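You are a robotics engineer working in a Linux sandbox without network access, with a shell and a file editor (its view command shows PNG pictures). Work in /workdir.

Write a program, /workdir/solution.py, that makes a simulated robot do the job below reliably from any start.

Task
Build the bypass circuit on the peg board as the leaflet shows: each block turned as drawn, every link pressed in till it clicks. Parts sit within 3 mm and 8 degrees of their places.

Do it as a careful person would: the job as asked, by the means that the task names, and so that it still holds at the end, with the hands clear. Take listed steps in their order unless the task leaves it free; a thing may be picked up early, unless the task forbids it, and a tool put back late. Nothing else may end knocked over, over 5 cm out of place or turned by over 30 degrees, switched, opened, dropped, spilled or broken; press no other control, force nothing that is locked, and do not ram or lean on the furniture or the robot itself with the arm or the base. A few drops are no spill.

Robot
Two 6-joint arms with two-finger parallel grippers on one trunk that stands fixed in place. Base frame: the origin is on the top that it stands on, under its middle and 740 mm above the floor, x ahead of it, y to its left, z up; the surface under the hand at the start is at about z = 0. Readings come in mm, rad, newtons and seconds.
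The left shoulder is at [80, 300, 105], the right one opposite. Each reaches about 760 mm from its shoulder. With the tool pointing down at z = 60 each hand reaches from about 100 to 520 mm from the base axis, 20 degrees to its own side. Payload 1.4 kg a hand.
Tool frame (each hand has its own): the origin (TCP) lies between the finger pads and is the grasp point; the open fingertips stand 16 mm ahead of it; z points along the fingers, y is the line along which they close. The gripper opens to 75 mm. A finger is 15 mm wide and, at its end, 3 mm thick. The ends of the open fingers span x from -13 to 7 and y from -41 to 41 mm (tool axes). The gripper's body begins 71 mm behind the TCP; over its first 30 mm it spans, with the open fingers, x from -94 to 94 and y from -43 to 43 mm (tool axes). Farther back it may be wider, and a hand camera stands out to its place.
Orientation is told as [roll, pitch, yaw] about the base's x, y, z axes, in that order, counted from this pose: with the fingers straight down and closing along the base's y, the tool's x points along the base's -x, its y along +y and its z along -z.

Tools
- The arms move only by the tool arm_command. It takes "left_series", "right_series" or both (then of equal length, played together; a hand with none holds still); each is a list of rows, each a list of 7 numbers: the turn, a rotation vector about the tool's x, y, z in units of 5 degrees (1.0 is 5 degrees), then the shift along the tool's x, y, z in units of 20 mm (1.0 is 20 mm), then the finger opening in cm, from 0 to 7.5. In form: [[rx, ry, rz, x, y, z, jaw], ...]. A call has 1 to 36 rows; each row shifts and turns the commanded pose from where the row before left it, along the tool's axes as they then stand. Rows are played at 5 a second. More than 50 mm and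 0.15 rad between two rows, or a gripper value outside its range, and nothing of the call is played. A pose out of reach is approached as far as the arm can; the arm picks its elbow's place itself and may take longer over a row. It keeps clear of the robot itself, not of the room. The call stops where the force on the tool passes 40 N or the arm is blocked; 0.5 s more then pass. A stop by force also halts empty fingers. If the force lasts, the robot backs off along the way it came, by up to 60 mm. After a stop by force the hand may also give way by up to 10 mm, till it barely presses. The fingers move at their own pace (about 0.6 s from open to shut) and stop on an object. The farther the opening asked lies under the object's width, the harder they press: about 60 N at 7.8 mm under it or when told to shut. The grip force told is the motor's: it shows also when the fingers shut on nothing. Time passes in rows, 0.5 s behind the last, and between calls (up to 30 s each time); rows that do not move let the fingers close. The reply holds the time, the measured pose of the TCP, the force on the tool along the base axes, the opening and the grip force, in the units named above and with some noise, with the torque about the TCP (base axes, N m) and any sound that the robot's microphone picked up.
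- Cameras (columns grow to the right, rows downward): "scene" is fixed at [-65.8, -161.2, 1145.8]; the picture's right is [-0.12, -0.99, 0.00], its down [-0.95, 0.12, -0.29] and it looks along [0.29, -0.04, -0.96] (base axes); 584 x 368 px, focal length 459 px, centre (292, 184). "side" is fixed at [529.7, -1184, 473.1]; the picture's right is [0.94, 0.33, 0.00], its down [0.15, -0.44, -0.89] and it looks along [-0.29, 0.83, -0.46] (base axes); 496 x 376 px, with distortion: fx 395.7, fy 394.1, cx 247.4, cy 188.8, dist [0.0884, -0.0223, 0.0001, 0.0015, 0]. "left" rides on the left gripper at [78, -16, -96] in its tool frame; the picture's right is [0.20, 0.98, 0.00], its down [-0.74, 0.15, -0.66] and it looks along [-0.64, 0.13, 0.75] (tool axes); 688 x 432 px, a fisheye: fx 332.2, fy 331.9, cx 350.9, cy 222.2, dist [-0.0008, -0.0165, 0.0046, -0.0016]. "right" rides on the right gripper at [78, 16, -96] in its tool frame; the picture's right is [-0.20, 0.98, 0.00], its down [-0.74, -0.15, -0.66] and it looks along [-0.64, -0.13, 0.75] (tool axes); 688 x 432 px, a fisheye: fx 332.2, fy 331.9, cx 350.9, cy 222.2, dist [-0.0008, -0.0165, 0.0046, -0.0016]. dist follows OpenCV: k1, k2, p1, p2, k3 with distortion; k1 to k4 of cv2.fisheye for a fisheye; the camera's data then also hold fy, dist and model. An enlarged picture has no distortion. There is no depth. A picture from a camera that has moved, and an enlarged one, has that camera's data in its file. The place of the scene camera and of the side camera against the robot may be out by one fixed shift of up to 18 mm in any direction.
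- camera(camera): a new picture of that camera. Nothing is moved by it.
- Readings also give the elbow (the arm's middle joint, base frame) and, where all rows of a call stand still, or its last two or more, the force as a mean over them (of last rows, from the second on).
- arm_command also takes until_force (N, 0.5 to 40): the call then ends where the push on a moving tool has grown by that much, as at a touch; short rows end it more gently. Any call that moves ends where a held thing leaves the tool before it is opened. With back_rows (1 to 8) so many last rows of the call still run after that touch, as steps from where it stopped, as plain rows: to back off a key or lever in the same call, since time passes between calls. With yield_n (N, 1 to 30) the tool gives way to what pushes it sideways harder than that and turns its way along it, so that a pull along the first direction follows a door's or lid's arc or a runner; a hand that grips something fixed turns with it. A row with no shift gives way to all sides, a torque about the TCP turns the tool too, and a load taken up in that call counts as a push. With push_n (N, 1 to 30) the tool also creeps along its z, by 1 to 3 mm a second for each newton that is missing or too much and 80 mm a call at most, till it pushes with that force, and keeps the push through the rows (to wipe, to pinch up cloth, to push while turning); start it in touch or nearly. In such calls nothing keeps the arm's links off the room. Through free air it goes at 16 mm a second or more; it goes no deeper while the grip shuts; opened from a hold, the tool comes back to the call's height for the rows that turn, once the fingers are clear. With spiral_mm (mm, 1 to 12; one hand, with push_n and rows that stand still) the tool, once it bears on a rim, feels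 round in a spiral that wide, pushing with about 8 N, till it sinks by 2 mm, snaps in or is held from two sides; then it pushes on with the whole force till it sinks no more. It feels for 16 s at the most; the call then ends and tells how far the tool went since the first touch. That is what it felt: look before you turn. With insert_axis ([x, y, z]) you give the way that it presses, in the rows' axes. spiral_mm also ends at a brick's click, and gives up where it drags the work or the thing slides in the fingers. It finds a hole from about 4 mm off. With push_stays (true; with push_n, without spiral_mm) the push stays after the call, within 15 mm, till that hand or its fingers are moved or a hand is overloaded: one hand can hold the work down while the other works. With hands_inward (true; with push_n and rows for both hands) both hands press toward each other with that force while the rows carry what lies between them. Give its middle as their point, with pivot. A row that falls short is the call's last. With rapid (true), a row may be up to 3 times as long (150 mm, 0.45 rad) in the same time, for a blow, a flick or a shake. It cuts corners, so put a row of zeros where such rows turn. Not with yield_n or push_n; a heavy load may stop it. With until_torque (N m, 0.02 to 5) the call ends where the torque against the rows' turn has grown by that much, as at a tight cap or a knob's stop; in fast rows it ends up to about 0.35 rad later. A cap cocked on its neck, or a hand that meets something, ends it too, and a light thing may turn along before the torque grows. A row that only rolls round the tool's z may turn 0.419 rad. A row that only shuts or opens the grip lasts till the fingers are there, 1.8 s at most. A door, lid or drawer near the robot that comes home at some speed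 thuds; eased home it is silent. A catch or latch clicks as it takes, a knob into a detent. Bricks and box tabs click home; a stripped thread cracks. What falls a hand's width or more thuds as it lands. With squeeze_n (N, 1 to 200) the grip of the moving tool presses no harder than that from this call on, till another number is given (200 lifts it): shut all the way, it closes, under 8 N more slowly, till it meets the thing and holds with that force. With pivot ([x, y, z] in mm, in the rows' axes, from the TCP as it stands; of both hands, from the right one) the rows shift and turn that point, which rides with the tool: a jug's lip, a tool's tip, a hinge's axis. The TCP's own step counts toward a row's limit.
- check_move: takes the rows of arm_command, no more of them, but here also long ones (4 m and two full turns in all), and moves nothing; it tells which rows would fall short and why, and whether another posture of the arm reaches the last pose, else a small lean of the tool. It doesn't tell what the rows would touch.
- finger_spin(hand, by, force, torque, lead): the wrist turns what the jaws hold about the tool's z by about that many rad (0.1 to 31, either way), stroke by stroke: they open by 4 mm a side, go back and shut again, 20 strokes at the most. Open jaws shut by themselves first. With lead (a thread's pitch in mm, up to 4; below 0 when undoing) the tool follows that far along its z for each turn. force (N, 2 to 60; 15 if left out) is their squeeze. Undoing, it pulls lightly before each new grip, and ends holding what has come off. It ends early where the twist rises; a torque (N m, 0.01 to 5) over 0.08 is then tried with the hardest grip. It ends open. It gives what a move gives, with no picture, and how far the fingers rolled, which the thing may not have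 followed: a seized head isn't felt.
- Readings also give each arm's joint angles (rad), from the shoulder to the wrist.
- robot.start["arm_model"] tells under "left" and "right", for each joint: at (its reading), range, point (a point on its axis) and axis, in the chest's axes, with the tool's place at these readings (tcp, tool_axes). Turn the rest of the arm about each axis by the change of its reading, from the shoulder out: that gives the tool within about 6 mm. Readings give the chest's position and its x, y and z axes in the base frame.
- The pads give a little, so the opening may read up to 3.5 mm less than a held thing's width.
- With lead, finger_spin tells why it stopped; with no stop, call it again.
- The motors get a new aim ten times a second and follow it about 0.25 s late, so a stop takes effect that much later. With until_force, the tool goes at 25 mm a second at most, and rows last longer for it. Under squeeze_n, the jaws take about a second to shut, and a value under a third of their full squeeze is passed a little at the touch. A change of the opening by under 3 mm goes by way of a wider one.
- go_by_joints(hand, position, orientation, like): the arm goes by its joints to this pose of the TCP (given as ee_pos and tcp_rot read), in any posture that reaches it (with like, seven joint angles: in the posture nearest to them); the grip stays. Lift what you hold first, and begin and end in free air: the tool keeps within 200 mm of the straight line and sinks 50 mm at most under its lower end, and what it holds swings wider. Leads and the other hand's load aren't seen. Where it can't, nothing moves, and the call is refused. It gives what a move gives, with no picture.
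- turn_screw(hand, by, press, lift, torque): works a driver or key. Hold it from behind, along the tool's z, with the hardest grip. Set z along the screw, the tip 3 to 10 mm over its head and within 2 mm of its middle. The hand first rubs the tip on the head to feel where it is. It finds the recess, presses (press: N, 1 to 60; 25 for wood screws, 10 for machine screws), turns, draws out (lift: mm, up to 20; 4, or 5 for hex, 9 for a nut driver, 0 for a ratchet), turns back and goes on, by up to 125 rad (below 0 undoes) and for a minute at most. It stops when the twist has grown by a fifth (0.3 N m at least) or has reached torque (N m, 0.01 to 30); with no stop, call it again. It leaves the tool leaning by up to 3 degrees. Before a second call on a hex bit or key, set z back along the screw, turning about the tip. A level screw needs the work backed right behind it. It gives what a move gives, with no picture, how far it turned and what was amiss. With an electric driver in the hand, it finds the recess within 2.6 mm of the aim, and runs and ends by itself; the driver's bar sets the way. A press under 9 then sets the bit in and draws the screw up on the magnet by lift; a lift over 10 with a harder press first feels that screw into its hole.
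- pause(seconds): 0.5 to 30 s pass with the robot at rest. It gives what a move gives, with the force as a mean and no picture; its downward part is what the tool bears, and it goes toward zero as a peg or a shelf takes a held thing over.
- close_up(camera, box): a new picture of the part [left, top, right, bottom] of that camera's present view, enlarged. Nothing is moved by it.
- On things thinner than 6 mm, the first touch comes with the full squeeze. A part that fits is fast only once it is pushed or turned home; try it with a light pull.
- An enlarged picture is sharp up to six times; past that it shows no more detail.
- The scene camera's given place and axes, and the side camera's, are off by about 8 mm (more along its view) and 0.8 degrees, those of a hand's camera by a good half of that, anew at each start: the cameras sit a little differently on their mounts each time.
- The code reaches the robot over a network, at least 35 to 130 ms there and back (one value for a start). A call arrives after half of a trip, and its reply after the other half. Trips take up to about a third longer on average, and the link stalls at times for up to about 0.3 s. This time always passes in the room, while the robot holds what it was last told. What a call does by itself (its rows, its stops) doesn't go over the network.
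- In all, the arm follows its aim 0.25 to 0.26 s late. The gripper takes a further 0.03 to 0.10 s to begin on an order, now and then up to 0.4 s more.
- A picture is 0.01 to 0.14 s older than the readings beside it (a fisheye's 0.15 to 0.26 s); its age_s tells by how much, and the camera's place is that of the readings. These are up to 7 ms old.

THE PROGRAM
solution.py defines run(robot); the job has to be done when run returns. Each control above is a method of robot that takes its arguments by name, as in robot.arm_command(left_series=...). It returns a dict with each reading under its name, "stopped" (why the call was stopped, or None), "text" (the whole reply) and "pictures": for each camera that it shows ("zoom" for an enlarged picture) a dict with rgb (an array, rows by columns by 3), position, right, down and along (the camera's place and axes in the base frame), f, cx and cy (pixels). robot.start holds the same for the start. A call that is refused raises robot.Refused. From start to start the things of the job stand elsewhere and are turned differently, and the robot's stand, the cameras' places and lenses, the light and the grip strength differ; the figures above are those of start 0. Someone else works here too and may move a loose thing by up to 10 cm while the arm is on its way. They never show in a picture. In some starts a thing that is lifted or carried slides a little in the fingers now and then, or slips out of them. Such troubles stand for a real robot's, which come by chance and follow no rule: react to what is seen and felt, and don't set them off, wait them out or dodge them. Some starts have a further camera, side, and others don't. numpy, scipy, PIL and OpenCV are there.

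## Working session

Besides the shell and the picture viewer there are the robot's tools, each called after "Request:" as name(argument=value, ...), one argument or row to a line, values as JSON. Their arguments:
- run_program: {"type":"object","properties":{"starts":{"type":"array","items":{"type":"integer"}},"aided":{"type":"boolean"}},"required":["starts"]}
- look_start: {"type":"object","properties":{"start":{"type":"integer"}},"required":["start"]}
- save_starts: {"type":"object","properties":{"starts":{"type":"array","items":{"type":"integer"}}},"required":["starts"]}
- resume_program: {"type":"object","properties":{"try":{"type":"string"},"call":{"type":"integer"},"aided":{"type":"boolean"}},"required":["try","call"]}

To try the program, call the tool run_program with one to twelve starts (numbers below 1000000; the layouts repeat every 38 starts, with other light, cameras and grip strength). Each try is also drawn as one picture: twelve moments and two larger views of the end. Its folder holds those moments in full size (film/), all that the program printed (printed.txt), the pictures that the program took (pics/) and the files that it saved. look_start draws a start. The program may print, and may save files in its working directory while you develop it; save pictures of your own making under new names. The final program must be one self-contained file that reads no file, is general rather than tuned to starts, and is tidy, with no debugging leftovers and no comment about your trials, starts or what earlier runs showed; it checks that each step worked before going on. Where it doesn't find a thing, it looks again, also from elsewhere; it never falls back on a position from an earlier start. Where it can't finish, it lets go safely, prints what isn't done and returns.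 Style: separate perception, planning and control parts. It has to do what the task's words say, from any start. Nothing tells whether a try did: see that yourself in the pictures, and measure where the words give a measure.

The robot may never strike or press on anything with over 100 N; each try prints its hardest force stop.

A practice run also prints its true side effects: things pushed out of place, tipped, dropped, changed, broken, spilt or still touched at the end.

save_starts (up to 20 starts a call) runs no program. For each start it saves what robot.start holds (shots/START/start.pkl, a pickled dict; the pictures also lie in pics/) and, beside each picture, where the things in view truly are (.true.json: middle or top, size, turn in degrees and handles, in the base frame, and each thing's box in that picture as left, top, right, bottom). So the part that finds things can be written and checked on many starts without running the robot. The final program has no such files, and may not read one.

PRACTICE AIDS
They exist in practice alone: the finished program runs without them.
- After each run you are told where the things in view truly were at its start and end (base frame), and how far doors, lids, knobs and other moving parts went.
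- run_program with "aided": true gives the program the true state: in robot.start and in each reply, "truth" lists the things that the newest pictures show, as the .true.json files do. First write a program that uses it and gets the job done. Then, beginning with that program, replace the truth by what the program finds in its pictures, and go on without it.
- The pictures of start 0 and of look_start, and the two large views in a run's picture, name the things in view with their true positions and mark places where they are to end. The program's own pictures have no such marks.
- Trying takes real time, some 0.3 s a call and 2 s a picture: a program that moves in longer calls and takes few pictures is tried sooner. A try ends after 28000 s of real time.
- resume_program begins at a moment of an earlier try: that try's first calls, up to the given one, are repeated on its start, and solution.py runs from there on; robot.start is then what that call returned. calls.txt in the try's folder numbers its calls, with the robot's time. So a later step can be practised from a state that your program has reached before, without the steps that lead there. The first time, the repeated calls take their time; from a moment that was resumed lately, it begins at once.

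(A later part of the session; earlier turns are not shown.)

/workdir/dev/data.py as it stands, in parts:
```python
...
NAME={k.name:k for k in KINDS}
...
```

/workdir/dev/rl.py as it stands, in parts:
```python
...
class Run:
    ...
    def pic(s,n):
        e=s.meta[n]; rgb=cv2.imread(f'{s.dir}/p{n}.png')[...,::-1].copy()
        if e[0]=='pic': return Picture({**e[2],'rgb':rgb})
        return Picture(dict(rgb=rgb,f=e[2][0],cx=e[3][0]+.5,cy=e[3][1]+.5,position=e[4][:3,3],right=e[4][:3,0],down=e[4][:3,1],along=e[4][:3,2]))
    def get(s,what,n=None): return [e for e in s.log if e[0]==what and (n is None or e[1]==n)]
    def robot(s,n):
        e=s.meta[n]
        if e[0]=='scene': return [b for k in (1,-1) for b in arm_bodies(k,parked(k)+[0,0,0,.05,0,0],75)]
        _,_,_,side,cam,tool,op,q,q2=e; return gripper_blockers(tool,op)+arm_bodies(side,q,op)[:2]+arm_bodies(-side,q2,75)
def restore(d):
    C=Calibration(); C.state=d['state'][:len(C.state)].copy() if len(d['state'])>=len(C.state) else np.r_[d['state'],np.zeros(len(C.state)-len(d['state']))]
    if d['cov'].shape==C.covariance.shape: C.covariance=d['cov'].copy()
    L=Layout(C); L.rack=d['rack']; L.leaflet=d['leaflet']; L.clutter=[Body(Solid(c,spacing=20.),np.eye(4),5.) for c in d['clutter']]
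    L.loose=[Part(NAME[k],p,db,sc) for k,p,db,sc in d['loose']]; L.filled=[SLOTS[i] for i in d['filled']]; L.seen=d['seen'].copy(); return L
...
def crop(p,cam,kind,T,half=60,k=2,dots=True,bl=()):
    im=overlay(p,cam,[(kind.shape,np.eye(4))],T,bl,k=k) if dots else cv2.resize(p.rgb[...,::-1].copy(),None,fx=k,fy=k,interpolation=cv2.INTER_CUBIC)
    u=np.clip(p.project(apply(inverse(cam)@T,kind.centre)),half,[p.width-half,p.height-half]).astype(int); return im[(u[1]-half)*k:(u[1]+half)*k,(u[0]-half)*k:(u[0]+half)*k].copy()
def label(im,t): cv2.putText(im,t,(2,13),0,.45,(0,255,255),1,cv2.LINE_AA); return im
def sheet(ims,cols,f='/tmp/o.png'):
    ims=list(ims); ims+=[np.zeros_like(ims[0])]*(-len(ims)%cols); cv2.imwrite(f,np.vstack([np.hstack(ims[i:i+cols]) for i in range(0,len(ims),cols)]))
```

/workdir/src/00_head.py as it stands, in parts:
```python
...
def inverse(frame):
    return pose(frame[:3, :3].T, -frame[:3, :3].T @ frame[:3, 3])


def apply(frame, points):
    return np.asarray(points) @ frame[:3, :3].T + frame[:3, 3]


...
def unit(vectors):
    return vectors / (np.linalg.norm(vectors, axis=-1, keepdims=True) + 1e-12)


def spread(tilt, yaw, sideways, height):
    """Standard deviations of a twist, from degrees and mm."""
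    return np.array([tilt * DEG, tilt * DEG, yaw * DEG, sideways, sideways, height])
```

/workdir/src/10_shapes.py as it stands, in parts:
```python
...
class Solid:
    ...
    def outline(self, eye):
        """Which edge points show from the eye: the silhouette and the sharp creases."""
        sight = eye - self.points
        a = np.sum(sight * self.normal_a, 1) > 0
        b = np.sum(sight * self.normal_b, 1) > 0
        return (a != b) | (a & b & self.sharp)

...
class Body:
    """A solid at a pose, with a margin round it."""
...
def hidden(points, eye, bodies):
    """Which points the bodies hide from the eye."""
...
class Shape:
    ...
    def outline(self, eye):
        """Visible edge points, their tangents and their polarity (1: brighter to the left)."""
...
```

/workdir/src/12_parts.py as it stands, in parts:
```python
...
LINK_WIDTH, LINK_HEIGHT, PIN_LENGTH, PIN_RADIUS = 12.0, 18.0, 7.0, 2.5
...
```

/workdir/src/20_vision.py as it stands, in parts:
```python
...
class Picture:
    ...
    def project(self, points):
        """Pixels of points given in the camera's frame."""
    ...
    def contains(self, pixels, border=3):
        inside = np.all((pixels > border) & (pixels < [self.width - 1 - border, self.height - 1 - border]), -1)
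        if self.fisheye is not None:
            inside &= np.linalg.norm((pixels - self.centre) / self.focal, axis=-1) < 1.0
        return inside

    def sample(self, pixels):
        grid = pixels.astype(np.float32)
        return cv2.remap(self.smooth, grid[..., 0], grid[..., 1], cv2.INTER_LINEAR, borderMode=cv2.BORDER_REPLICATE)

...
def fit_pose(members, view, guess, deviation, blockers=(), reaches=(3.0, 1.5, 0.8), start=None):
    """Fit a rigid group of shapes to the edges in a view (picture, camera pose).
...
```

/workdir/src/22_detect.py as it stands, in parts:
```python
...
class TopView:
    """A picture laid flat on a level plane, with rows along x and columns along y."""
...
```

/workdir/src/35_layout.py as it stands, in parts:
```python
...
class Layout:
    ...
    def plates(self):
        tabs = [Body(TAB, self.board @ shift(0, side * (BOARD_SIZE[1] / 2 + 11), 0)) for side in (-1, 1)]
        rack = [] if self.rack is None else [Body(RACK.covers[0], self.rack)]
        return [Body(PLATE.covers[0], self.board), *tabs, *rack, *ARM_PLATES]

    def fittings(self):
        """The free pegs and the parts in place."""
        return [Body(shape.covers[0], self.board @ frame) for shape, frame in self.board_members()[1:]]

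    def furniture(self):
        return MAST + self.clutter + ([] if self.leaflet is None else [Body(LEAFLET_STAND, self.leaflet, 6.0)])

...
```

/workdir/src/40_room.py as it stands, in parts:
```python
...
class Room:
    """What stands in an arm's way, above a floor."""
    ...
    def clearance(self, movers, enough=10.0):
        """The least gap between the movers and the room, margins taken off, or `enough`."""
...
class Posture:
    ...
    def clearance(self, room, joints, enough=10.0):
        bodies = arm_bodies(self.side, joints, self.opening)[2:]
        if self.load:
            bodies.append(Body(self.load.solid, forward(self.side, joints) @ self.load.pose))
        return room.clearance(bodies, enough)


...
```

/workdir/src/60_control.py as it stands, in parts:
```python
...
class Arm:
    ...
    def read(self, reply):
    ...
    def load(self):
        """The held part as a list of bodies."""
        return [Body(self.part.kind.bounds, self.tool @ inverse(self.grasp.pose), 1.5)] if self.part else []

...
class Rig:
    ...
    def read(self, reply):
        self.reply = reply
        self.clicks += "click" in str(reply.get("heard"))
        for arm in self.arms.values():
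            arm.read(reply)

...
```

```bash
cd /workdir; ls runs/018_start9 | grep -v "^p[0-9]" ; head -c 1500 runs/018_start9/calls.txt; echo; sed -n 400,420p runs/018_start9/calls.txt | cut -c1-200
```

```text
calls.txt
film
film.png
log.pkl
out.txt
pics
printed.txt
solution.py
1 1.1 s pause
2 1.2 s camera
3 6.7 s arm_command
4 10.9 s arm_command
5 12.0 s pause
6 12.1 s camera
7 17.6 s arm_command
8 21.7 s arm_command
9 21.8 s camera
10 21.9 s close_up
11 22.1 s close_up
12 22.2 s close_up
13 22.3 s close_up
14 22.5 s close_up
15 22.6 s close_up
16 22.7 s close_up
17 22.9 s close_up
18 23.0 s close_up
19 35.0 s arm_command
20 40.5 s arm_command
21 41.3 s arm_command
22 42.4 s pause
23 42.5 s camera
24 50.9 s arm_command
25 54.4 s arm_command
26 55.5 s pause
27 55.6 s camera
28 61.5 s arm_command
29 65.6 s arm_command
30 66.7 s pause
31 66.8 s camera
32 72.5 s arm_command
33 75.2 s arm_command
34 76.3 s pause
35 76.4 s camera
36 82.0 s arm_command
37 85.7 s arm_command
38 91.1 s arm_command
39 96.6 s arm_command
40 100.4 s arm_command
41 101.6 s pause
42 101.7 s camera
43 105.5 s arm_command
44 106.6 s pause
45 106.7 s camera
46 108.6 s arm_command
47 109.8 s pause
48 109.9 s camera
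49 112.3 s arm_command
50 113.4 s pause
51 113.5 s camera
52 117.5 s arm_command
53 118.6 s pause
54 118.8 s camera
55 124.5 s arm_command
56 130.0 s arm_command
57 132.2 s arm_command
58 156.2 s arm_command
59 161.7 s arm_command
60 167.1 s arm_command
61 169.0 s arm_command
62 170.1 s pause
63 170.2 s camera
64 172.8 s arm_command
65 174.2 s arm_command
66 175.2 s arm_command
67 176.1 s arm_command
68 176.9 s arm_command
69 178.2 s arm_command
70 179.9 s arm_command
71 181.0 s pause
72 181.2 s camera
73 186.8 s arm_command
74 192.2 s arm_command
75 193.1 s arm_command
7
400 811.1 s arm_command
401 816.6 s arm_command
402 818.2 s arm_command
403 819.4 s pause
404 819.5 s camera
405 822.9 s arm_command
406 824.1 s pause
407 824.2 s camera
408 830.7 s arm_command
409 836.1 s arm_command
410 837.8 s arm_command
411 838.6 s arm_command
412 839.7 s pause
413 839.8 s camera
414 845.8 s arm_command
415 851.2 s arm_command
416 856.5 s arm_command
417 858.3 s arm_command
418 859.4 s pause
419 859.5 s camera
420 862.1 s arm_command
```

```bash
cd /workdir; cat > /tmp/an.py <<'E'
import re,numpy as np
L=open('runs/018_start9/out.txt').read().split('\n')
rows=[];slot=None
num=lambda s:[float(x) for x in re.findall(r'-?\d+\.?\d*',s)]
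for i,l in enumerate(L):
    if 'SEAT' in l: slot=l.split('SEAT')[1].split('on the')[0].strip()
    if 'push from' in l and 'link' in slot:
        v=num(l.split('push from')[1]); first=L[i+1]; j=i+1; snaps=[]
        while 'pushed' not in L[j] and j<i+6: snaps.append('snap' in L[j]); j+=1
        if 'pushed' not in L[j]: continue
        e=num(L[j].split('pushed')[1])
        rows.append((slot,v,any(snaps),e))
import collections
for s in sorted(set(r[0] for r in rows)):
    R=[r for r in rows if r[0]==s]; ok=np.array([r[2] for r in R]); V=np.array([r[1] for r in R]); E=np.array([r[3] for r in R])
    print(s,len(R),ok.mean().round(2))
    for name,m in(('ok',ok),('no',~ok)):
        if m.sum(): print('   ',name,m.sum(),'from',V[m].mean(0).round(2),V[m].std(0).round(2),'end',E[m,:3].mean(0).round(2),E[m,:3].std(0).round(2))
R=[r for r in rows if not r[2]]
print(np.histogram([r[3][2] for r in R],bins=np.arange(-2,10,1.)))
E
python3 /tmp/an.py; sed -n 244,266p runs/018_start9/out.txt | cut -c1-170
```

```text
long link at (36, -90) 141 0.49
    ok 69 from [ 0.09 -0.12  9.27 -0.01 -0.06  0.07] [0.57 0.47 1.46 0.2  0.21 0.19] end [-1.73 -0.1  -5.58] [1.13 0.58 2.17]
    no 72 from [ 0.03 -0.01  8.75  0.03  0.02 -0.02] [0.6  0.49 1.09 0.21 0.21 0.2 ] end [-1.45  0.07  5.2 ] [1.43 0.71 1.38]
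short link at (0, 60) 156 0.85
    ok 133 from [ 0.08  0.02  9.47  0.05 -0.02 -0.04] [0.52 0.43 1.08 0.17 0.2  0.19] end [-1.68 -2.53 -3.14] [0.86 0.85 1.69]
    no 23 from [ 0.23  0.    9.98  0.09  0.05 -0.09] [0.62 0.68 0.99 0.18 0.25 0.27] end [ 0.28 -1.9   6.63] [0.88 1.58 1.37]
(array([ 0,  0,  0,  0,  0,  0, 29, 39, 12, 10,  4]), array([-2., -1.,  0.,  1.,  2.,  3.,  4.,  5.,  6.,  7.,  8.,  9.]))
 583 1350   pushed True [ 0.8 -0.3 -0.9] [-3.1, -0.5, 10.5]
 588 1356   board p588 0.88 1590 [-0.  -0.1 -0.   1.6 -0.   0.2] doubt [0.1 0.1 0.  0.2 0.2 0.2]
 588 1356  plan 0s 1 ('R', 'sho(390,-345,26 lie 86 s78)', 'axis', 0, 'g0.0 c9.0 care0')
 591 1361   parts p591 5s lon(454,-400,12 up 63 s152) sho(295,-401,13 up 53 s146) sho(318,-281,37 lie 90 s86)
 591 1361  LOSE sho(390,-345,26 lie 86 s78)
 591 1361  INSPECT [ 390.  -344.8   10. ]
 594 1369   parts p594 5s sho(294,-401,14 up 53 s192)
 597 1378   parts p597 6s lon(453,-399,16 up 63 s221) sho(295,-401,13 up 53 s161)
 597 1378  plan 1s 15 ('R', 'lon(453,-399,16 up 63 s221)', 'axis', 1, 'g0.5 c1.1 care0')
 600 1389   parts p600 2s lon(452,-403,19 up 63 s177)
 600 1389  plan 0s 1 ('R', 'lon(452,-403,19 up 63 s177)', 'axis', 1, 'g0.0 c0.6 care0')
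 603 1394   parts p603 4s lon(454,-400,15 up 64 s208)
 603 1394  plan 0s 1 ('R', 'lon(454,-400,15 up 64 s208)', 'axis', 1, 'g0.5 c1.1 care0')
 606 1401   parts p606 3s lon(455,-400,15 up 65 s134)
 606 1401  plan 0s 1 ('R', 'lon(455,-400,15 up 65 s134)', 'axis', 1, 'g0.5 c1.0 care0')
 611 1410   grip off [-0.5 -0.3  0.3  0.6  2.4  3.1]
 615 1414   load p615 11.0 [-0.  -1.9 -0.2 -2.4 -0.5 -0.5]
 616 1419  SEAT long link at (36, -90) on the board real 1265
 620 1423   load p620 11.0 [ 0.  -0.4  0.1 -0.   0.1  0.4]
 620 1423   board p620 0.85 1667 [-0.3 -0.   0.1  0.9 -0.5  0.4] doubt [0.  0.  0.  0.2 0.2 0.2]
 626 1428   push from [ 0.2 -1.3  9.2] [ 0.2  0.1 -0.1]
 627 1430    ! stopped in row 8 (right hand): the force on the tool changed by as much as was asked; the commanded pose now l  12.0 [[-0.8, 0.7, 0.0]]
 627 1430   pushed False [-1.9 -0.   4.7] [-0.8, 0.7, 0.0]
```

```bash
cd /workdir; cat > /tmp/an2.py <<'E'
import re,numpy as np
L=open('runs/018_start9/out.txt').read().split('\n')
num=lambda s:[float(x) for x in re.findall(r'-?\d+\.?\d*',s)]
G=np.array([num(l.split('grip off')[1]) for l in L if 'grip off' in l]); print(len(G),G.mean(0).round(2),G.std(0).round(2)); print(np.percentile(np.abs(G),[50,80,95,100],axis=0).round(1))
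print(G[:14,3:])
s=''.join('s' if 'snap' in l else 'p' if ' pop' in l else '' for l in L); print(s.count('sp'),s.count('ss'),s.count('pp'),len(s))
import collections
print(collections.Counter(re.sub(r'[-\d.\[\], ]+',' ',l.split('!')[1])[-60:] for l in L if '!' in l).most_common(12))
print(collections.Counter(re.sub(r'\[.*','',l.split('RECOVER')[1]) for l in L if 'RECOVER' in l).most_common(12))
E
python3 /tmp/an2.py
```

```text
133 [-1.69 -0.78  2.14  2.74 -3.26 -3.91] [12.03  9.07 12.33 25.34 20.56 37.51]
[[2.000e-01 2.000e-01 2.000e-01 5.000e-01 6.000e-01 6.000e-01]
 [3.000e-01 3.000e-01 3.000e-01 9.000e-01 1.100e+00 1.400e+00]
 [4.000e-01 5.000e-01 4.000e-01 2.300e+00 1.900e+00 2.800e+00]
 [1.251e+02 6.230e+01 9.480e+01 1.653e+02 1.596e+02 3.668e+02]]
[[-0.6 -1.  -0.7]
 [-1.   0.  -0.1]
 [ 0.3  0.5  1.1]
 [-1.5  0.6  1.5]
 [ 0.3 -0.2  2.3]
 [-1.1  1.1 -0.4]
 [-1.5 -0.   1.4]
 [ 0.4 -1.3  0.9]
 [ 1.4  0.3  1.4]
 [-0.1 -0.4  0.3]
 [ 0.6  2.4  3.1]
 [ 0.3  1.1  0.2]
 [ 0.8  1.  -0.1]
 [-1.5 -0.9 -1.9]]
202 0 0 404
[('l changed by as much as was asked; the commanded pose now l ', 235), (' pop None ', 202), ('nged by as much as was asked; the commanded pose now l snap ', 101), (' snap ', 101), ('tool passed its limit at N (the readings are from after the ', 48)]
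[(" the short link at (0, 60) on the board didn't go in ", 52), (" the long link at (36, -90) on the board didn't go in ", 47), (" the right hand didn't get the short link ", 10), (' the short link slipped in the right hand ', 2), (' the right arm fell short ', 1)]
```

```bash
cd /workdir; for d in runs/006_start*; do echo $d $(stat -c '%y' $d/solution.py | cut -c12-19) $(stat -c '%y' $d/tiles.pkl | cut -c12-19) $(stat -c '%y' $d/film.png | cut -c12-19); done; nproc; free -g | head -2; cat runs/018_start9/printed.txt | head -5; ls /tmp/*.pkl | wc -l
```

```text
runs/006_start1 19:01:50 19:02:03 00:00:00
runs/006_start10 19:01:15 19:01:28 00:00:00
runs/006_start11 19:01:16 19:01:31 00:00:00
runs/006_start12 19:01:51 19:02:04 00:00:00
runs/006_start13 19:01:15 19:01:29 00:00:00
runs/006_start14 19:01:34 19:01:50 00:00:00
runs/006_start2 19:01:14 19:01:27 00:00:00
runs/006_start4 19:01:53 19:02:06 00:00:00
runs/006_start5 19:01:49 19:02:01 00:00:00
runs/006_start6 19:01:33 19:01:47 00:00:00
runs/006_start7 19:01:35 19:01:51 00:00:00
runs/006_start9 19:01:33 19:01:47 00:00:00
2
               total        used        free      shared  buff/cache   available
Mem:               3           0           3           0           0           3
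Trouble: the right arm fell short.
Trouble: the long link at (36, -90) on the board didn't go in.
Trouble: the short link at (0, 60) on the board didn't go in.
Trouble: the short link at (0, 60) on the board didn't go in.
Trouble: the short link at (0, 60) on the board didn't go in.
43
```

```bash
cd /workdir/dev; export OMP_NUM_THREADS=1; cat > /tmp/fl.py <<'E'
import sys; sys.path.insert(0,'/workdir/dev')
from rl import *
R=Run('018'); out=[]
for e in R.get('parts'):
    for k,T in e[3]:
        if 'link' in k:
            c=apply(T,NAME[k].centre)
            if sum(np.linalg.norm(c-o[4])<12 and o[2]==k for o in out)<2: out.append((e[1],e[2],k,T,c))
print(len(out)); pickle.dump(out,open('/tmp/fl.pkl','wb'))
W=[o for o in out if o[2]=='short link'][:84]
sheet([label(cv2.resize(crop(R.pic(n),cam,NAME[k],T,55,1,dots=False),(110,110)),f'{i}') for i,(n,cam,k,T,c) in enumerate(W)],12)
print(len(W),[(i,*o[4].round().astype(int).tolist()) for i,o in enumerate(W)])
E
python3 /tmp/fl.py
```

```text
184
84 [(0, 144, -516, 12), (1, 350, -712, 13), (2, 294, -402, 13), (3, 196, -583, 12), (4, 567, -520, 12), (5, 203, -358, 12), (6, 440, -350, 6), (7, 251, -154, 16), (8, 268, -135, 10), (9, 204, -356, 13), (10, 257, -180, 25), (11, 295, -401, 15), (12, 275, -173, 18), (13, 250, -169, 18), (14, 574, -519, 13), (15, 590, 236, 11), (16, 492, -8, 5), (17, 267, -155, 23), (18, 287, -137, 9), (19, 249, -150, 5), (20, 390, -345, 26), (21, 248, -349, 9), (22, 497, 34, 13), (23, 145, -524, 14), (24, 272, -151, 15), (25, 255, -143, 21), (26, 417, -131, 16), (27, 606, 233, 6), (28, 196, -584, 14), (29, 350, -712, 13), (30, 318, -281, 37), (31, 247, -248, 6), (32, 371, -41, 6), (33, 372, -41, 7), (34, 266, -133, 6), (35, 353, 11, 12), (36, 149, -369, 13), (37, 189, -310, 12), (38, 150, -370,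 13), (39, 352, 12, 13), (40, 167, -447, 14), (41, 371, -9, 12), (42, 371, -11, 13), (43, 191, -110, 12), (44, 190, -271, 11), (45, 189, -229, 16), (46, 188, -112, 11), (47, 188, -350, 12), (48, 193, -291, 13), (49, 193, -290, 13), (50, 245, -343, 31), (51, 189, -350, 13), (52, 246, -349, 13), (53, 189, -230, 13), (54, 150, -291, 12), (55, 149, -290, 13), (56, 191, -149, 12), (57, 191, -149, 12), (58, 307, -134, 6), (59, 247, -145, 25), (60, 249, -160, 27), (61, 247, -189, 6), (62, 189, -92, 13), (63, 247, -187, 6), (64, 190, -92, 13), (65, 305, -132, 5), (66, 212, -87, 13), (67, 245, -137, 28), (68, 213, -86, 12), (69, 224, -219, 33), (70, 189, -368, 13), (71, 245, -231, 10), (72, 189, -368, 13), (73, 241, -345, 31), (74, 442, -152, 6), (75, 249, -140, 13), (76, 240, -152, 21), (77, 171, -170, 11), (78, 173, -169, 13), (79, 228, -186, 34), (80, 313, 10, 12), (81, 315, 9, 13), (82, 331, -48, 13), (83, 331, -49, 14)]
```

View /tmp/o.png

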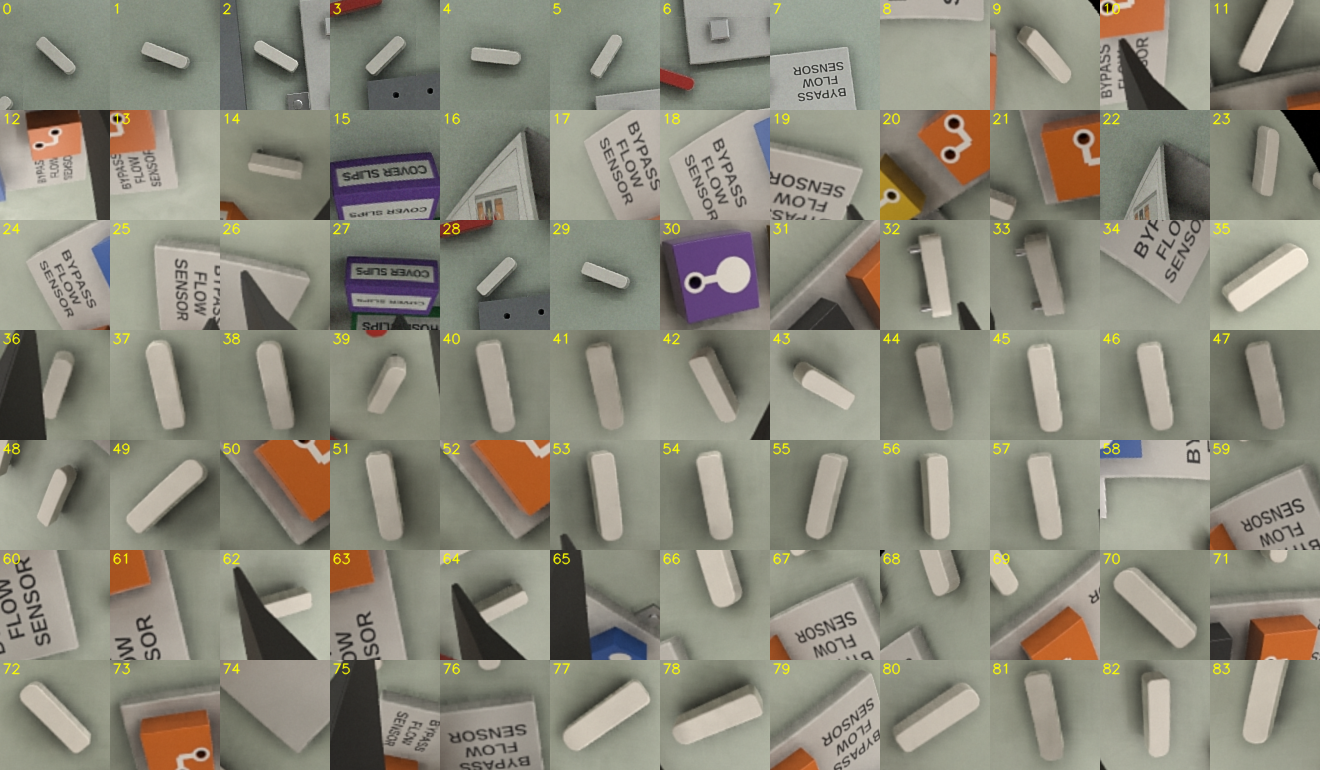

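```bash
cd /workdir/dev; export OMP_NUM_THREADS=1; cat > /tmp/fl2.py <<'E'
import sys; sys.path.insert(0,'/workdir/dev')
from rl import *
R=Run('018'); out=pickle.load(open('/tmp/fl.pkl','rb'))
W=[o for o in out if o[2]=='short link'][:84]
F={6,7,8,10,12,13,15,16,17,18,19,20,21,22,24,25,26,27,30,31,34,50,52,58,59,60,61,63,65,67,69,71,73,74,75,76,79}
def face(view,kind,T,bl):
    pic,cam=view
    half=(kind.size-[0,0,kind.is_link*PIN_LENGTH])/2
    eye=unit(apply(inverse(T),cam[:3,3])-kind.centre)
    axis=1+np.argmax(np.abs(eye[1:]))
    g=np.mgrid[-1:1:12j,-1:1:3j,-1:1:3j].reshape(3,-1).T*(half-[5,3,3]); g[:,axis]=np.sign(eye[axis])*half[axis]
    P=apply(T,g+kind.centre); uv=pic.project(apply(inverse(cam),P)); ok=pic.contains(uv)&~hidden(P,cam[:3,3],bl)
    if ok.sum()<10: return None
    return np.log(pic.sample(uv[ok][None])[0]+2)
rows=[]
for i,(n,cam,k,T,c) in enumerate(W):
    pic=R.pic(n); kind=NAME[k]; b=R.get('before',n)[0]; L=restore(b[5]); bl=R.robot(n)+L.furniture()+L.fittings()+L.plates()
    f=fit_pose([(kind.shape,np.eye(4))],(pic,cam),T,spread(3,3,3,3),bl,(0.8,))
    full=len(kind.shape.outline(apply(inverse(T),cam[:3,3]))[0])
    lg=face((pic,cam),kind,T,bl)
    top=TopView((pic,cam),c[:2]-60,c[:2]+60,16.,bl)
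    if lg is None: t=np.zeros(3); sd=-1
    else:
        d=np.median(lg,0)-np.log(top.usual+2); t=np.array([d[0]-d[1],d[2]-d[1],d.mean()]); sd=lg.mean(1).std()
    pen=Room(L.plates()+L.fittings(),floor=0).clearance([Body(kind.shape.covers[0],T)],20)
    rows.append((i in F,i,f.support,f.firmness,f.score,f.count/full,sd,*t,pen))
for r in sorted(rows): print('F' if r[0] else 'T',r[1],' '.join('%5.2f'%x for x in r[2:4]),'%4.0f'%r[4],' '.join('%5.2f'%x for x in r[5:10]),'%4.0f'%r[10],end=' | ' if sorted(rows).index(r)%2==0 else '\n')
E
python3 /tmp/fl2.py
```

```text
T 0  0.95  0.83  201  1.00  0.01  0.07  0.04  0.24    7 | T 1  0.93  0.81  193  1.00  0.01  0.07  0.05  0.22    7
T 2  0.95  0.87  201  1.00  0.01  0.06  0.03  0.44    6 | T 3  0.84  0.80  152  1.00  0.01  0.04  0.04  0.37    4
T 4  0.84  0.80  152  1.00  0.01  0.07  0.04  0.22    7 | T 5  0.79  0.73  130  1.00  0.01  0.07  0.04  0.25    7
T 9  0.96  0.89  203  1.00  0.01  0.06  0.03  0.24    7 | T 11  0.99  0.95  164  0.75  0.01  0.02  0.02  0.47    6
T 14  0.93  0.79  179  1.00  0.03  0.04  0.03  0.02    7 | T 23  0.96  0.92  125  0.70  0.01  0.06  0.04  0.19    8
T 28  0.99  0.96  216  1.00  0.01  0.04  0.04  0.37   -0 | T 29  0.93  0.82  193  1.00  0.01  0.06  0.04  0.22    7
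T 32  0.90  0.75  211  1.00  0.04  0.06  0.03  0.24   -0 | T 33  0.80  0.76  159  1.00  0.05  0.06  0.02  0.06    0
T 35  0.95  0.83  166  1.00  0.01  0.06  0.03  0.22    7 | T 36  0.96  0.86  151  0.76  0.02  0.07  0.05  0.21    8
T 37  0.79  0.77  128  1.00  0.03  0.06  0.04  0.25    7 | T 38  0.78  0.76  123  1.00  0.06  0.07  0.04  0.19    7
T 39  0.91  0.75  154  1.00  0.03  0.06  0.04  0.17    7 | T 40  0.88  0.81  166  1.00  0.01  0.07  0.04  0.22    8
T 41  0.81  0.78  134  1.00  0.02  0.06  0.03  0.08    6 | T 42  0.91  0.77  147  1.00  0.02  0.06  0.04  0.20    7
T 43  0.81  0.78  138  1.00  0.01  0.06  0.03  0.19    6 | T 44  0.81  0.79  137  1.00  0.03  0.07  0.04  0.15    5
T 45  0.89  0.65  169  1.00  0.02  0.06  0.03  0.22   10 | T 46  0.81  0.79  137  1.00  0.02  0.06  0.03  0.20    6
T 47  0.81  0.79  136  1.00  0.03  0.07  0.04  0.16    6 | T 48  0.91  0.73  151  1.00  0.01  0.06  0.03  0.32    7
T 49  0.89  0.70  176  1.00  0.01  0.06  0.03  0.28    7 | T 51  0.80  0.78  129  1.00  0.04  0.06  0.04  0.25    7
T 53  0.94  0.85  191  1.00  0.01  0.06  0.03  0.24    7 | T 54  0.77  0.74   75  0.65  0.03  0.06  0.04  0.22    6
T 55  0.93  0.73  188  1.00  0.01  0.06  0.04  0.25    7 | T 56  0.94  0.83  156  1.00  0.01  0.06  0.03  0.20    7
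T 57  0.86  0.83  155  1.00  0.01  0.05  0.02  0.20    6 | T 62  0.98  0.89   94  0.54  0.01  0.05  0.02  0.18    8
T 64  0.96  0.92  113  0.65  0.01  0.06  0.02  0.17    7 | T 66  0.97  0.91   94  0.54  0.00  0.05  0.03  0.27    7
T 68  0.97  0.90   87  0.49  0.01  0.05  0.03  0.27    7 | T 70  0.94  0.79  197  1.00  0.01  0.06  0.04  0.25    8
T 72  0.96  0.90  204  1.00  0.01  0.06  0.04  0.24    7 | T 77  0.81  0.78  140  1.00  0.01  0.06  0.03  0.22    5
T 78  0.91  0.73  145  1.00  0.02  0.06  0.03  0.20    7 | T 80  0.99  0.96  178  1.00  0.01  0.06  0.03  0.23    7
T 81  0.82  0.79  141  1.00  0.03  0.06  0.02  0.04    7 | T 82  0.95  0.86  197  1.00  0.01  0.06  0.03  0.24    7
T 83  0.95  0.80  151  0.76  0.01  0.06  0.03  0.23    8 | F 6  1.00  0.43  104  0.40  0.01  0.04  0.05  0.13   -5
F 7  0.67  0.58   67  0.88  0.01  0.05  0.05  0.08   -3 | F 8  1.00  0.90   95  0.37  0.00  0.05  0.04  0.07   -6
F 10  0.77  0.74   72  0.62  0.02  0.05  0.03  0.06   -2 | F 12  0.80  0.47  103  0.66  0.11 -0.01 -0.00  0.03    0
F 13  0.67  0.55   65  0.86  0.02  0.05  0.04  0.08   -2 | F 15  0.70  0.44   81  1.00  0.25  0.09  0.17 -0.32    6
F 16  0.75  0.41   64  0.59  0.04  0.06  0.04  0.18   -0 | F 17  0.76  0.51   98  1.00  0.02  0.04  0.03  0.10    6
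F 18  0.71  0.56   64  0.60  0.08  0.02  0.02  0.11   -6 | F 19  0.76  0.12   56  0.50 -1.00  0.00  0.00  0.00   -5
F 20  0.77  0.47   86  0.62  0.03  0.02  0.02  0.15   -1 | F 21  0.97  0.83   97  0.39  0.05  0.06  0.03 -0.08   -6
F 22  0.67  0.44   40  0.53  0.06  0.06  0.05  0.21    7 | F 24  0.82  0.79   85  0.64  0.20  0.04  0.04  0.02   -5
F 25  0.79  0.39  124  1.00  0.01  0.05  0.04  0.08    2 | F 26  0.72  0.64   63  0.79  0.03  0.03  0.02  0.07   -3
F 27  0.83  0.65  107  0.72  0.22  0.03 -0.00  0.05   -0 | F 30  0.90  0.45   88  0.42  0.09 -0.02  0.06  0.14    1
F 31  0.81  0.40   76  0.56 -1.00  0.00  0.00  0.00   -6 | F 34  0.97  0.50  104  0.41 -1.00  0.00  0.00  0.00   -5
F 50  0.88  0.53  170  1.00  0.12  0.09  0.05 -0.04   -0 | F 52  0.85  0.62  124  0.66  0.09  0.09  0.04  0.01   -5
F 58  0.68  0.40   30  0.39  0.01  0.04  0.04  0.15   -6 | F 59  0.79  0.40  127  1.00  0.02  0.04  0.04  0.16    6
F 60  0.74  0.38  106  1.00  0.02  0.03  0.03  0.15    8 | F 61  0.98  0.52   93  0.37  0.09  0.04  0.02  0.08   -5
F 63  0.98  0.47   92  0.36  0.07  0.03  0.02  0.12   -5 | F 65  0.83  0.46   66  0.52  0.05  0.02  0.02 -0.20   -6
F 67  0.70  0.39   85  1.00  0.02  0.04  0.04  0.14   10 | F 69  0.70  0.36   77  1.00  0.12  0.08  0.03  0.03   14
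F 71  0.81  0.46  105  0.79  0.08  0.07  0.03  0.00   -6 | F 73  0.78  0.50  111  1.00  0.13  0.61 -0.59 -0.60    3
F 74  0.94  0.86   61  0.33  0.02  0.03  0.04  0.09   -5 | F 75  0.74  0.62   62  0.58  0.01  0.04  0.04  0.17   -5
F 76  0.74  0.58   99  1.00  0.03  0.05  0.05  0.18    2 | F 79  0.69  0.46   67  1.00  0.02  0.05  0.04  0.12   15
```

```bash
cd /workdir/dev; export OMP_NUM_THREADS=1; cat t5.py; cat plansim.py | head -50; python3 - <<'E'
import pickle
d=pickle.load(open('/tmp/lay3.pkl','rb')); print(type(d), d.keys() if hasattr(d,'keys') else len(d))
E
```

```text
from data import *
big=pickle.load(open('/tmp/big2.pkl','rb')); ims=[]
n,K,c=11,WHITE_LINK,(308,-397)
p=scene(n); cam,B,Rk,Lf,off=big[n]; X=inverse(levelled(off)); cam=X@cam; v=(p,cam)
for yaw in (160,150,170):
    f=identify(v,K,np.array([304,-398,16.]),yaw*DEG,True,[],[]); print(f.support,f.score,yaw_of(f.pose)/DEG,apply(f.pose,K.centre))
    u=p.project(apply(inverse(cam),[308,-397,8])).astype(int); im=overlay(p,cam,[(K.shape,np.eye(4))],f.pose,k=5); ims.append(im[u[1]*5-200:u[1]*5+200,u[0]*5-200:u[0]*5+200])
cv2.imwrite('m1.png',np.hstack(ims))
from data import *
def layout(n):
    d=pickle.load(open(f'/tmp/lay{n}.pkl','rb')); C=Calibration(); C.state=d['state']; L=Layout(C); L.rack=d['rack']; L.leaflet=d['leaflet']
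    L.clutter=[Body(Solid(c,spacing=20.),np.eye(4),5.) for c in d['clutter']]
    T=truth(n); L.loose=[Part(NAME[k],p,1.) for k,p in d['loose'] if k=='long link'][:4]
    for t in T:
        k=NAME[t['name']]; m=[p for kk,p in d['loose'] if kk==k.name and np.hypot(*(apply(p,k.centre)[:2]-t['centre'][:2]))<12 and (att(p)=='up')==(t['tilt']<30)]
        L.loose.append(Part(k,m[0] if m else flat_pose(*t['centre'][:2],t['yaw']*DEG),1.))
    L.open_table=np.mgrid[100:520:25,-650:600:25].reshape(2,-1).T.astype(float); return L
def sim(n):
    L=layout(n); J={s:parked(s) for s in (1,-1)}; log=''; t0=time.time(); tp=0
    def move(side,q,op,load=None,skip=None):
        nonlocal log,tp
        t=time.time(); room=Room(L.fixed_bodies()+[p.body for p in L.loose]+arm_bodies(-side,J[-side],75),floor=18.); path=find_path(Posture(side,np.zeros(6),op,load),room,J[side],q); tp+=time.time()-t
        if path is None: log+='!NOPATH '
        elif load:
            z=max(forward(side,j)[2,3] for j in path)
            if z>130: log+=f'^{z:.0f}'
        J[side]=q
    for step in (2,3,4):
        for it in range(40):
            slots=[s for s in SLOTS if s.step==step and s not in L.filled]; parts=[p for p in L.loose if any(s.kind is p.kind for s in slots)]
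            if not parts: break
            plan=None
            for care in CARES:
                for direct in (True,False):
                    for p in parts:
                        plan=Planner(L,p,slots,J,care).plan(direct)
                        if plan: break
                    if plan: break
                if plan: break
            if not plan: log+=f'STUCK{[(p.kind.name,p.centre.round(),att(p.pose)) for p in parts]} '; [L.loose.remove(p) for p in parts]; break
            s,g,p=plan.side,plan.grasp,plan.part; log+='LR'[s<0]+('' if care is CARES[0] else f'c{CARES.index(care)}')+('' if g.cost<1 else f'({g.cost:.0f})')
            if np.any(J[-s]!=parked(-s)): move(-s,parked(-s),75)
            move(s,plan.hover,looking_width(g)); L.loose.remove(p); d=Planner(L,p,slots,J,care).delivery(s,g)
            if d and d.taken:
                log+='H'; move(s,solve_joints(s,d.target@g.pose),g.width,Body(p.kind.bounds,inverse(g.pose))); move(-s,solve_joints(-s,d.target@d.taken.pose@shift(0,0,-MEETING_RUN)),40)
                J[-s]=solve_joints(-s,d.target@d.taken.pose); J[s]=solve_joints(s,d.target@g.pose@shift(0,0,-MEETING_RUN)); move(s,parked(s),g.width+18); s,g=-s,d.taken; d=Planner(L,p,slots,J,care).delivery(s,g,may_hand_over=False)
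            if not d: log+='NODELIV '; continue
            move(s,solve_joints(s,lifted(d.target@g.pose,HOVER)),g.width,Body(p.kind.bounds,inverse(g.pose)))
            if d.slot: L.filled.append(d.slot); log+=' '
            else: L.loose.insert(0,Part(p.kind,d.target,1.)); log+='>'
    print(n,len(L.filled),'%.0fs/%.0fs'%(time.time()-t0,tp),log,flush=True)
if __name__=='__main__':
    for n in sys.argv[1:]: sim(int(n))
<class 'dict'> dict_keys(['state', 'rack', 'leaflet', 'clutter', 'loose'])
```

```bash
cd /workdir/dev; cat t4.py; sed -n 136,178p ../runs/018_start9/out.txt | cut -c1-200
```

```text
from data import *
big=pickle.load(open('/tmp/big2.pkl','rb'))
for n in map(int,sys.argv[1:]):
    t0=time.time(); p=scene(n); cam,B,Rk,Lf,off=big[n]; X=inverse(levelled(off)); cam=X@cam; T=truth(n); B=X@levelled(B)
    C=Calibration(); C.state[:3]=B[0,3],B[1,3],yaw_of(B); L=Layout(C); v=(p,cam)
    arms=[b for s in (1,-1) for b in arm_bodies(s,np.array([2.3*s,.1,1.6,1.44,0,0]),75)]
    L.see_fixed_things(v,arms); t1=time.time(); top,seen=L.see_parts(v,arms,*WORKSPACE,4.); bad=[]; red=0; G=[]
    for q in seen:
        k=q.kind; c=q.centre; m=[t for t in T if t['name']==k.name and np.hypot(*(c[:2]-t['centre'][:2]))<12]
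        s=f'{k.name[:3]}({c[0]:.0f},{c[1]:.0f})'+str(np.array(q.dbg))
        if m:
            t=m[0]; T.remove(t); G.append(q.dbg); dy=wrap(yaw_of(q.pose)-t['yaw']*DEG-np.pi*(k is TEE),k.period)/DEG
            ta='up' if t['tilt']<30 else 'lie' if t['tilt']<150 else 'down'
            if abs(dy)>6 or ta!=att(q.pose): bad.append(s+f' YAW{dy:.0f} {ta}->{att(q.pose)}')
        elif k is RED_LINK: red+=1; G.append(q.dbg)
        else: bad.append(s)
    print(n,'%.0f+%.0fs'%(t1-t0,time.time()-t1),L.rack is not None,L.leaflet is not None,len(L.clutter),'red',red,np.min(G,0),'BAD',*bad,'MISS',*[(t['name'][:3],t['centre'][:2],round(float(top.share_shown(np.array(t['centre']),25)),2)) for t in T],flush=True)
    im=(top.rgb*(.55+.45*top.shown[...,None])).astype('u1')[::-1,::-1,::-1].copy()
    for q in seen: cv2.circle(im,(int((WORKSPACE[1][1]-q.centre[1])/2),int((WORKSPACE[1][0]-q.centre[0])/2)),17,(255,0,255),1)
    cv2.imwrite(f'/tmp/top{n}.png',im)
    pickle.dump(dict(state=C.state,rack=L.rack,leaflet=L.leaflet,clutter=[b.solid.corners for b in L.clutter],loose=[(q.kind.name,q.pose) for q in seen]),open(f'/tmp/lay{n}.pkl','wb'))
 316  560   push from [-0.1  0.3  9.4] [-0.2  0.2  0.2]
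 317  563    ! stopped in row 8 (right hand): the force on the tool changed by as much as was asked; the commanded pose now l  12.0 [[-0.8, 4.0, 5.3]]
 317  563   pushed True [ 0.4 -0.4 -0.9] [-0.8, 4.0, 5.3]
 322  568   board p322 0.83 1630 [ 0.   0.2  0.2 -0.8 -0.8  0.1] doubt [0.1 0.1 0.1 0.3 0.3 0.2]
 322  568  FURTHER 329
 325  571   parts p325 3s lon(453,-399,13 up 62 s143)
 325  571  FURTHER 312
 328  576   parts p328 7s sho(204,-356,13 up 142 s203) lon(453,-398,14 up 62 s182)
 328  576  FURTHER 297
 331  586   parts p331 3s sho(257,-180,25 up 89 s70)
 331  586  FURTHER 285
 334  592   parts p334 5s sho(204,-356,13 up 142 s205) lon(455,-399,13 up 62 s195) sho(295,-401,15 up 53 s157) sho(275,-173,18 down 89 s92)
 334  592  FURTHER 267
 337  601   parts p337 5s sho(295,-400,13 up 52 s164)
 337  601  FURTHER 259
 340  610   parts p340 2s sho(203,-356,12 up 142 s79) sho(250,-169,18 up 91 s61)
 340  610  FURTHER 249
 343  617   parts p343 6s lon(455,-399,15 up 63 s185) sho(574,-519,13 up 77 s168)
 343  617  FURTHER 230
 346  627   parts p346 1s
 346  627  FURTHER 223
 346  627  FURTHER 208
 353  653   parts p353 1s sho(590,236,11 up 87 s82) sho(492,-8,5 down 90 s60)
 353  653  FURTHER 193
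 361  678   parts p361 4s sho(202,-357,12 up 142 s142) sho(267,-155,23 up 89 s82) sho(287,-137,9 lie -0 s65)
 361  678  FURTHER 188
 364  686   parts p364 5s lon(454,-399,14 up 68 s191) sho(203,-356,13 up 142 s143) sho(295,-401,13 up 53 s138)
 364  686  FURTHER 185
 367  697   parts p367 3s sho(575,-519,15 up 77 s142)
 367  697  FURTHER 172
 370  705   parts p370 2s sho(202,-355,13 up 142 s145) sho(249,-150,5 down 89 s63)
 370  705  FURTHER 168
 378  736   parts p378 1s sho(206,-364,15 up 143 s165)
 378  736  FURTHER 157
 381  743   parts p381 1s
 381  743  FURTHER 148
 384  750   parts p384 1s
 384  750  FURTHER 138
 391  774   parts p391 7s sho(569,-522,13 up 77 s166) lon(454,-398,18 up 65 s139) sho(390,-345,26 lie 86 s78)
 391  774  FURTHER 134
 394  785   parts p394 5s sho(203,-357,13 up 142 s175) lon(457,-402,11 lie 70 s155) sho(295,-402,13 up 53 s147) sho(248,-349,9 lie 90 s98)
 394  785  FURTHER 130
 397  795   parts p397 1s lon(541,-653,16 up 134 s180) sho(571,-523,17 up 77 s121)
```

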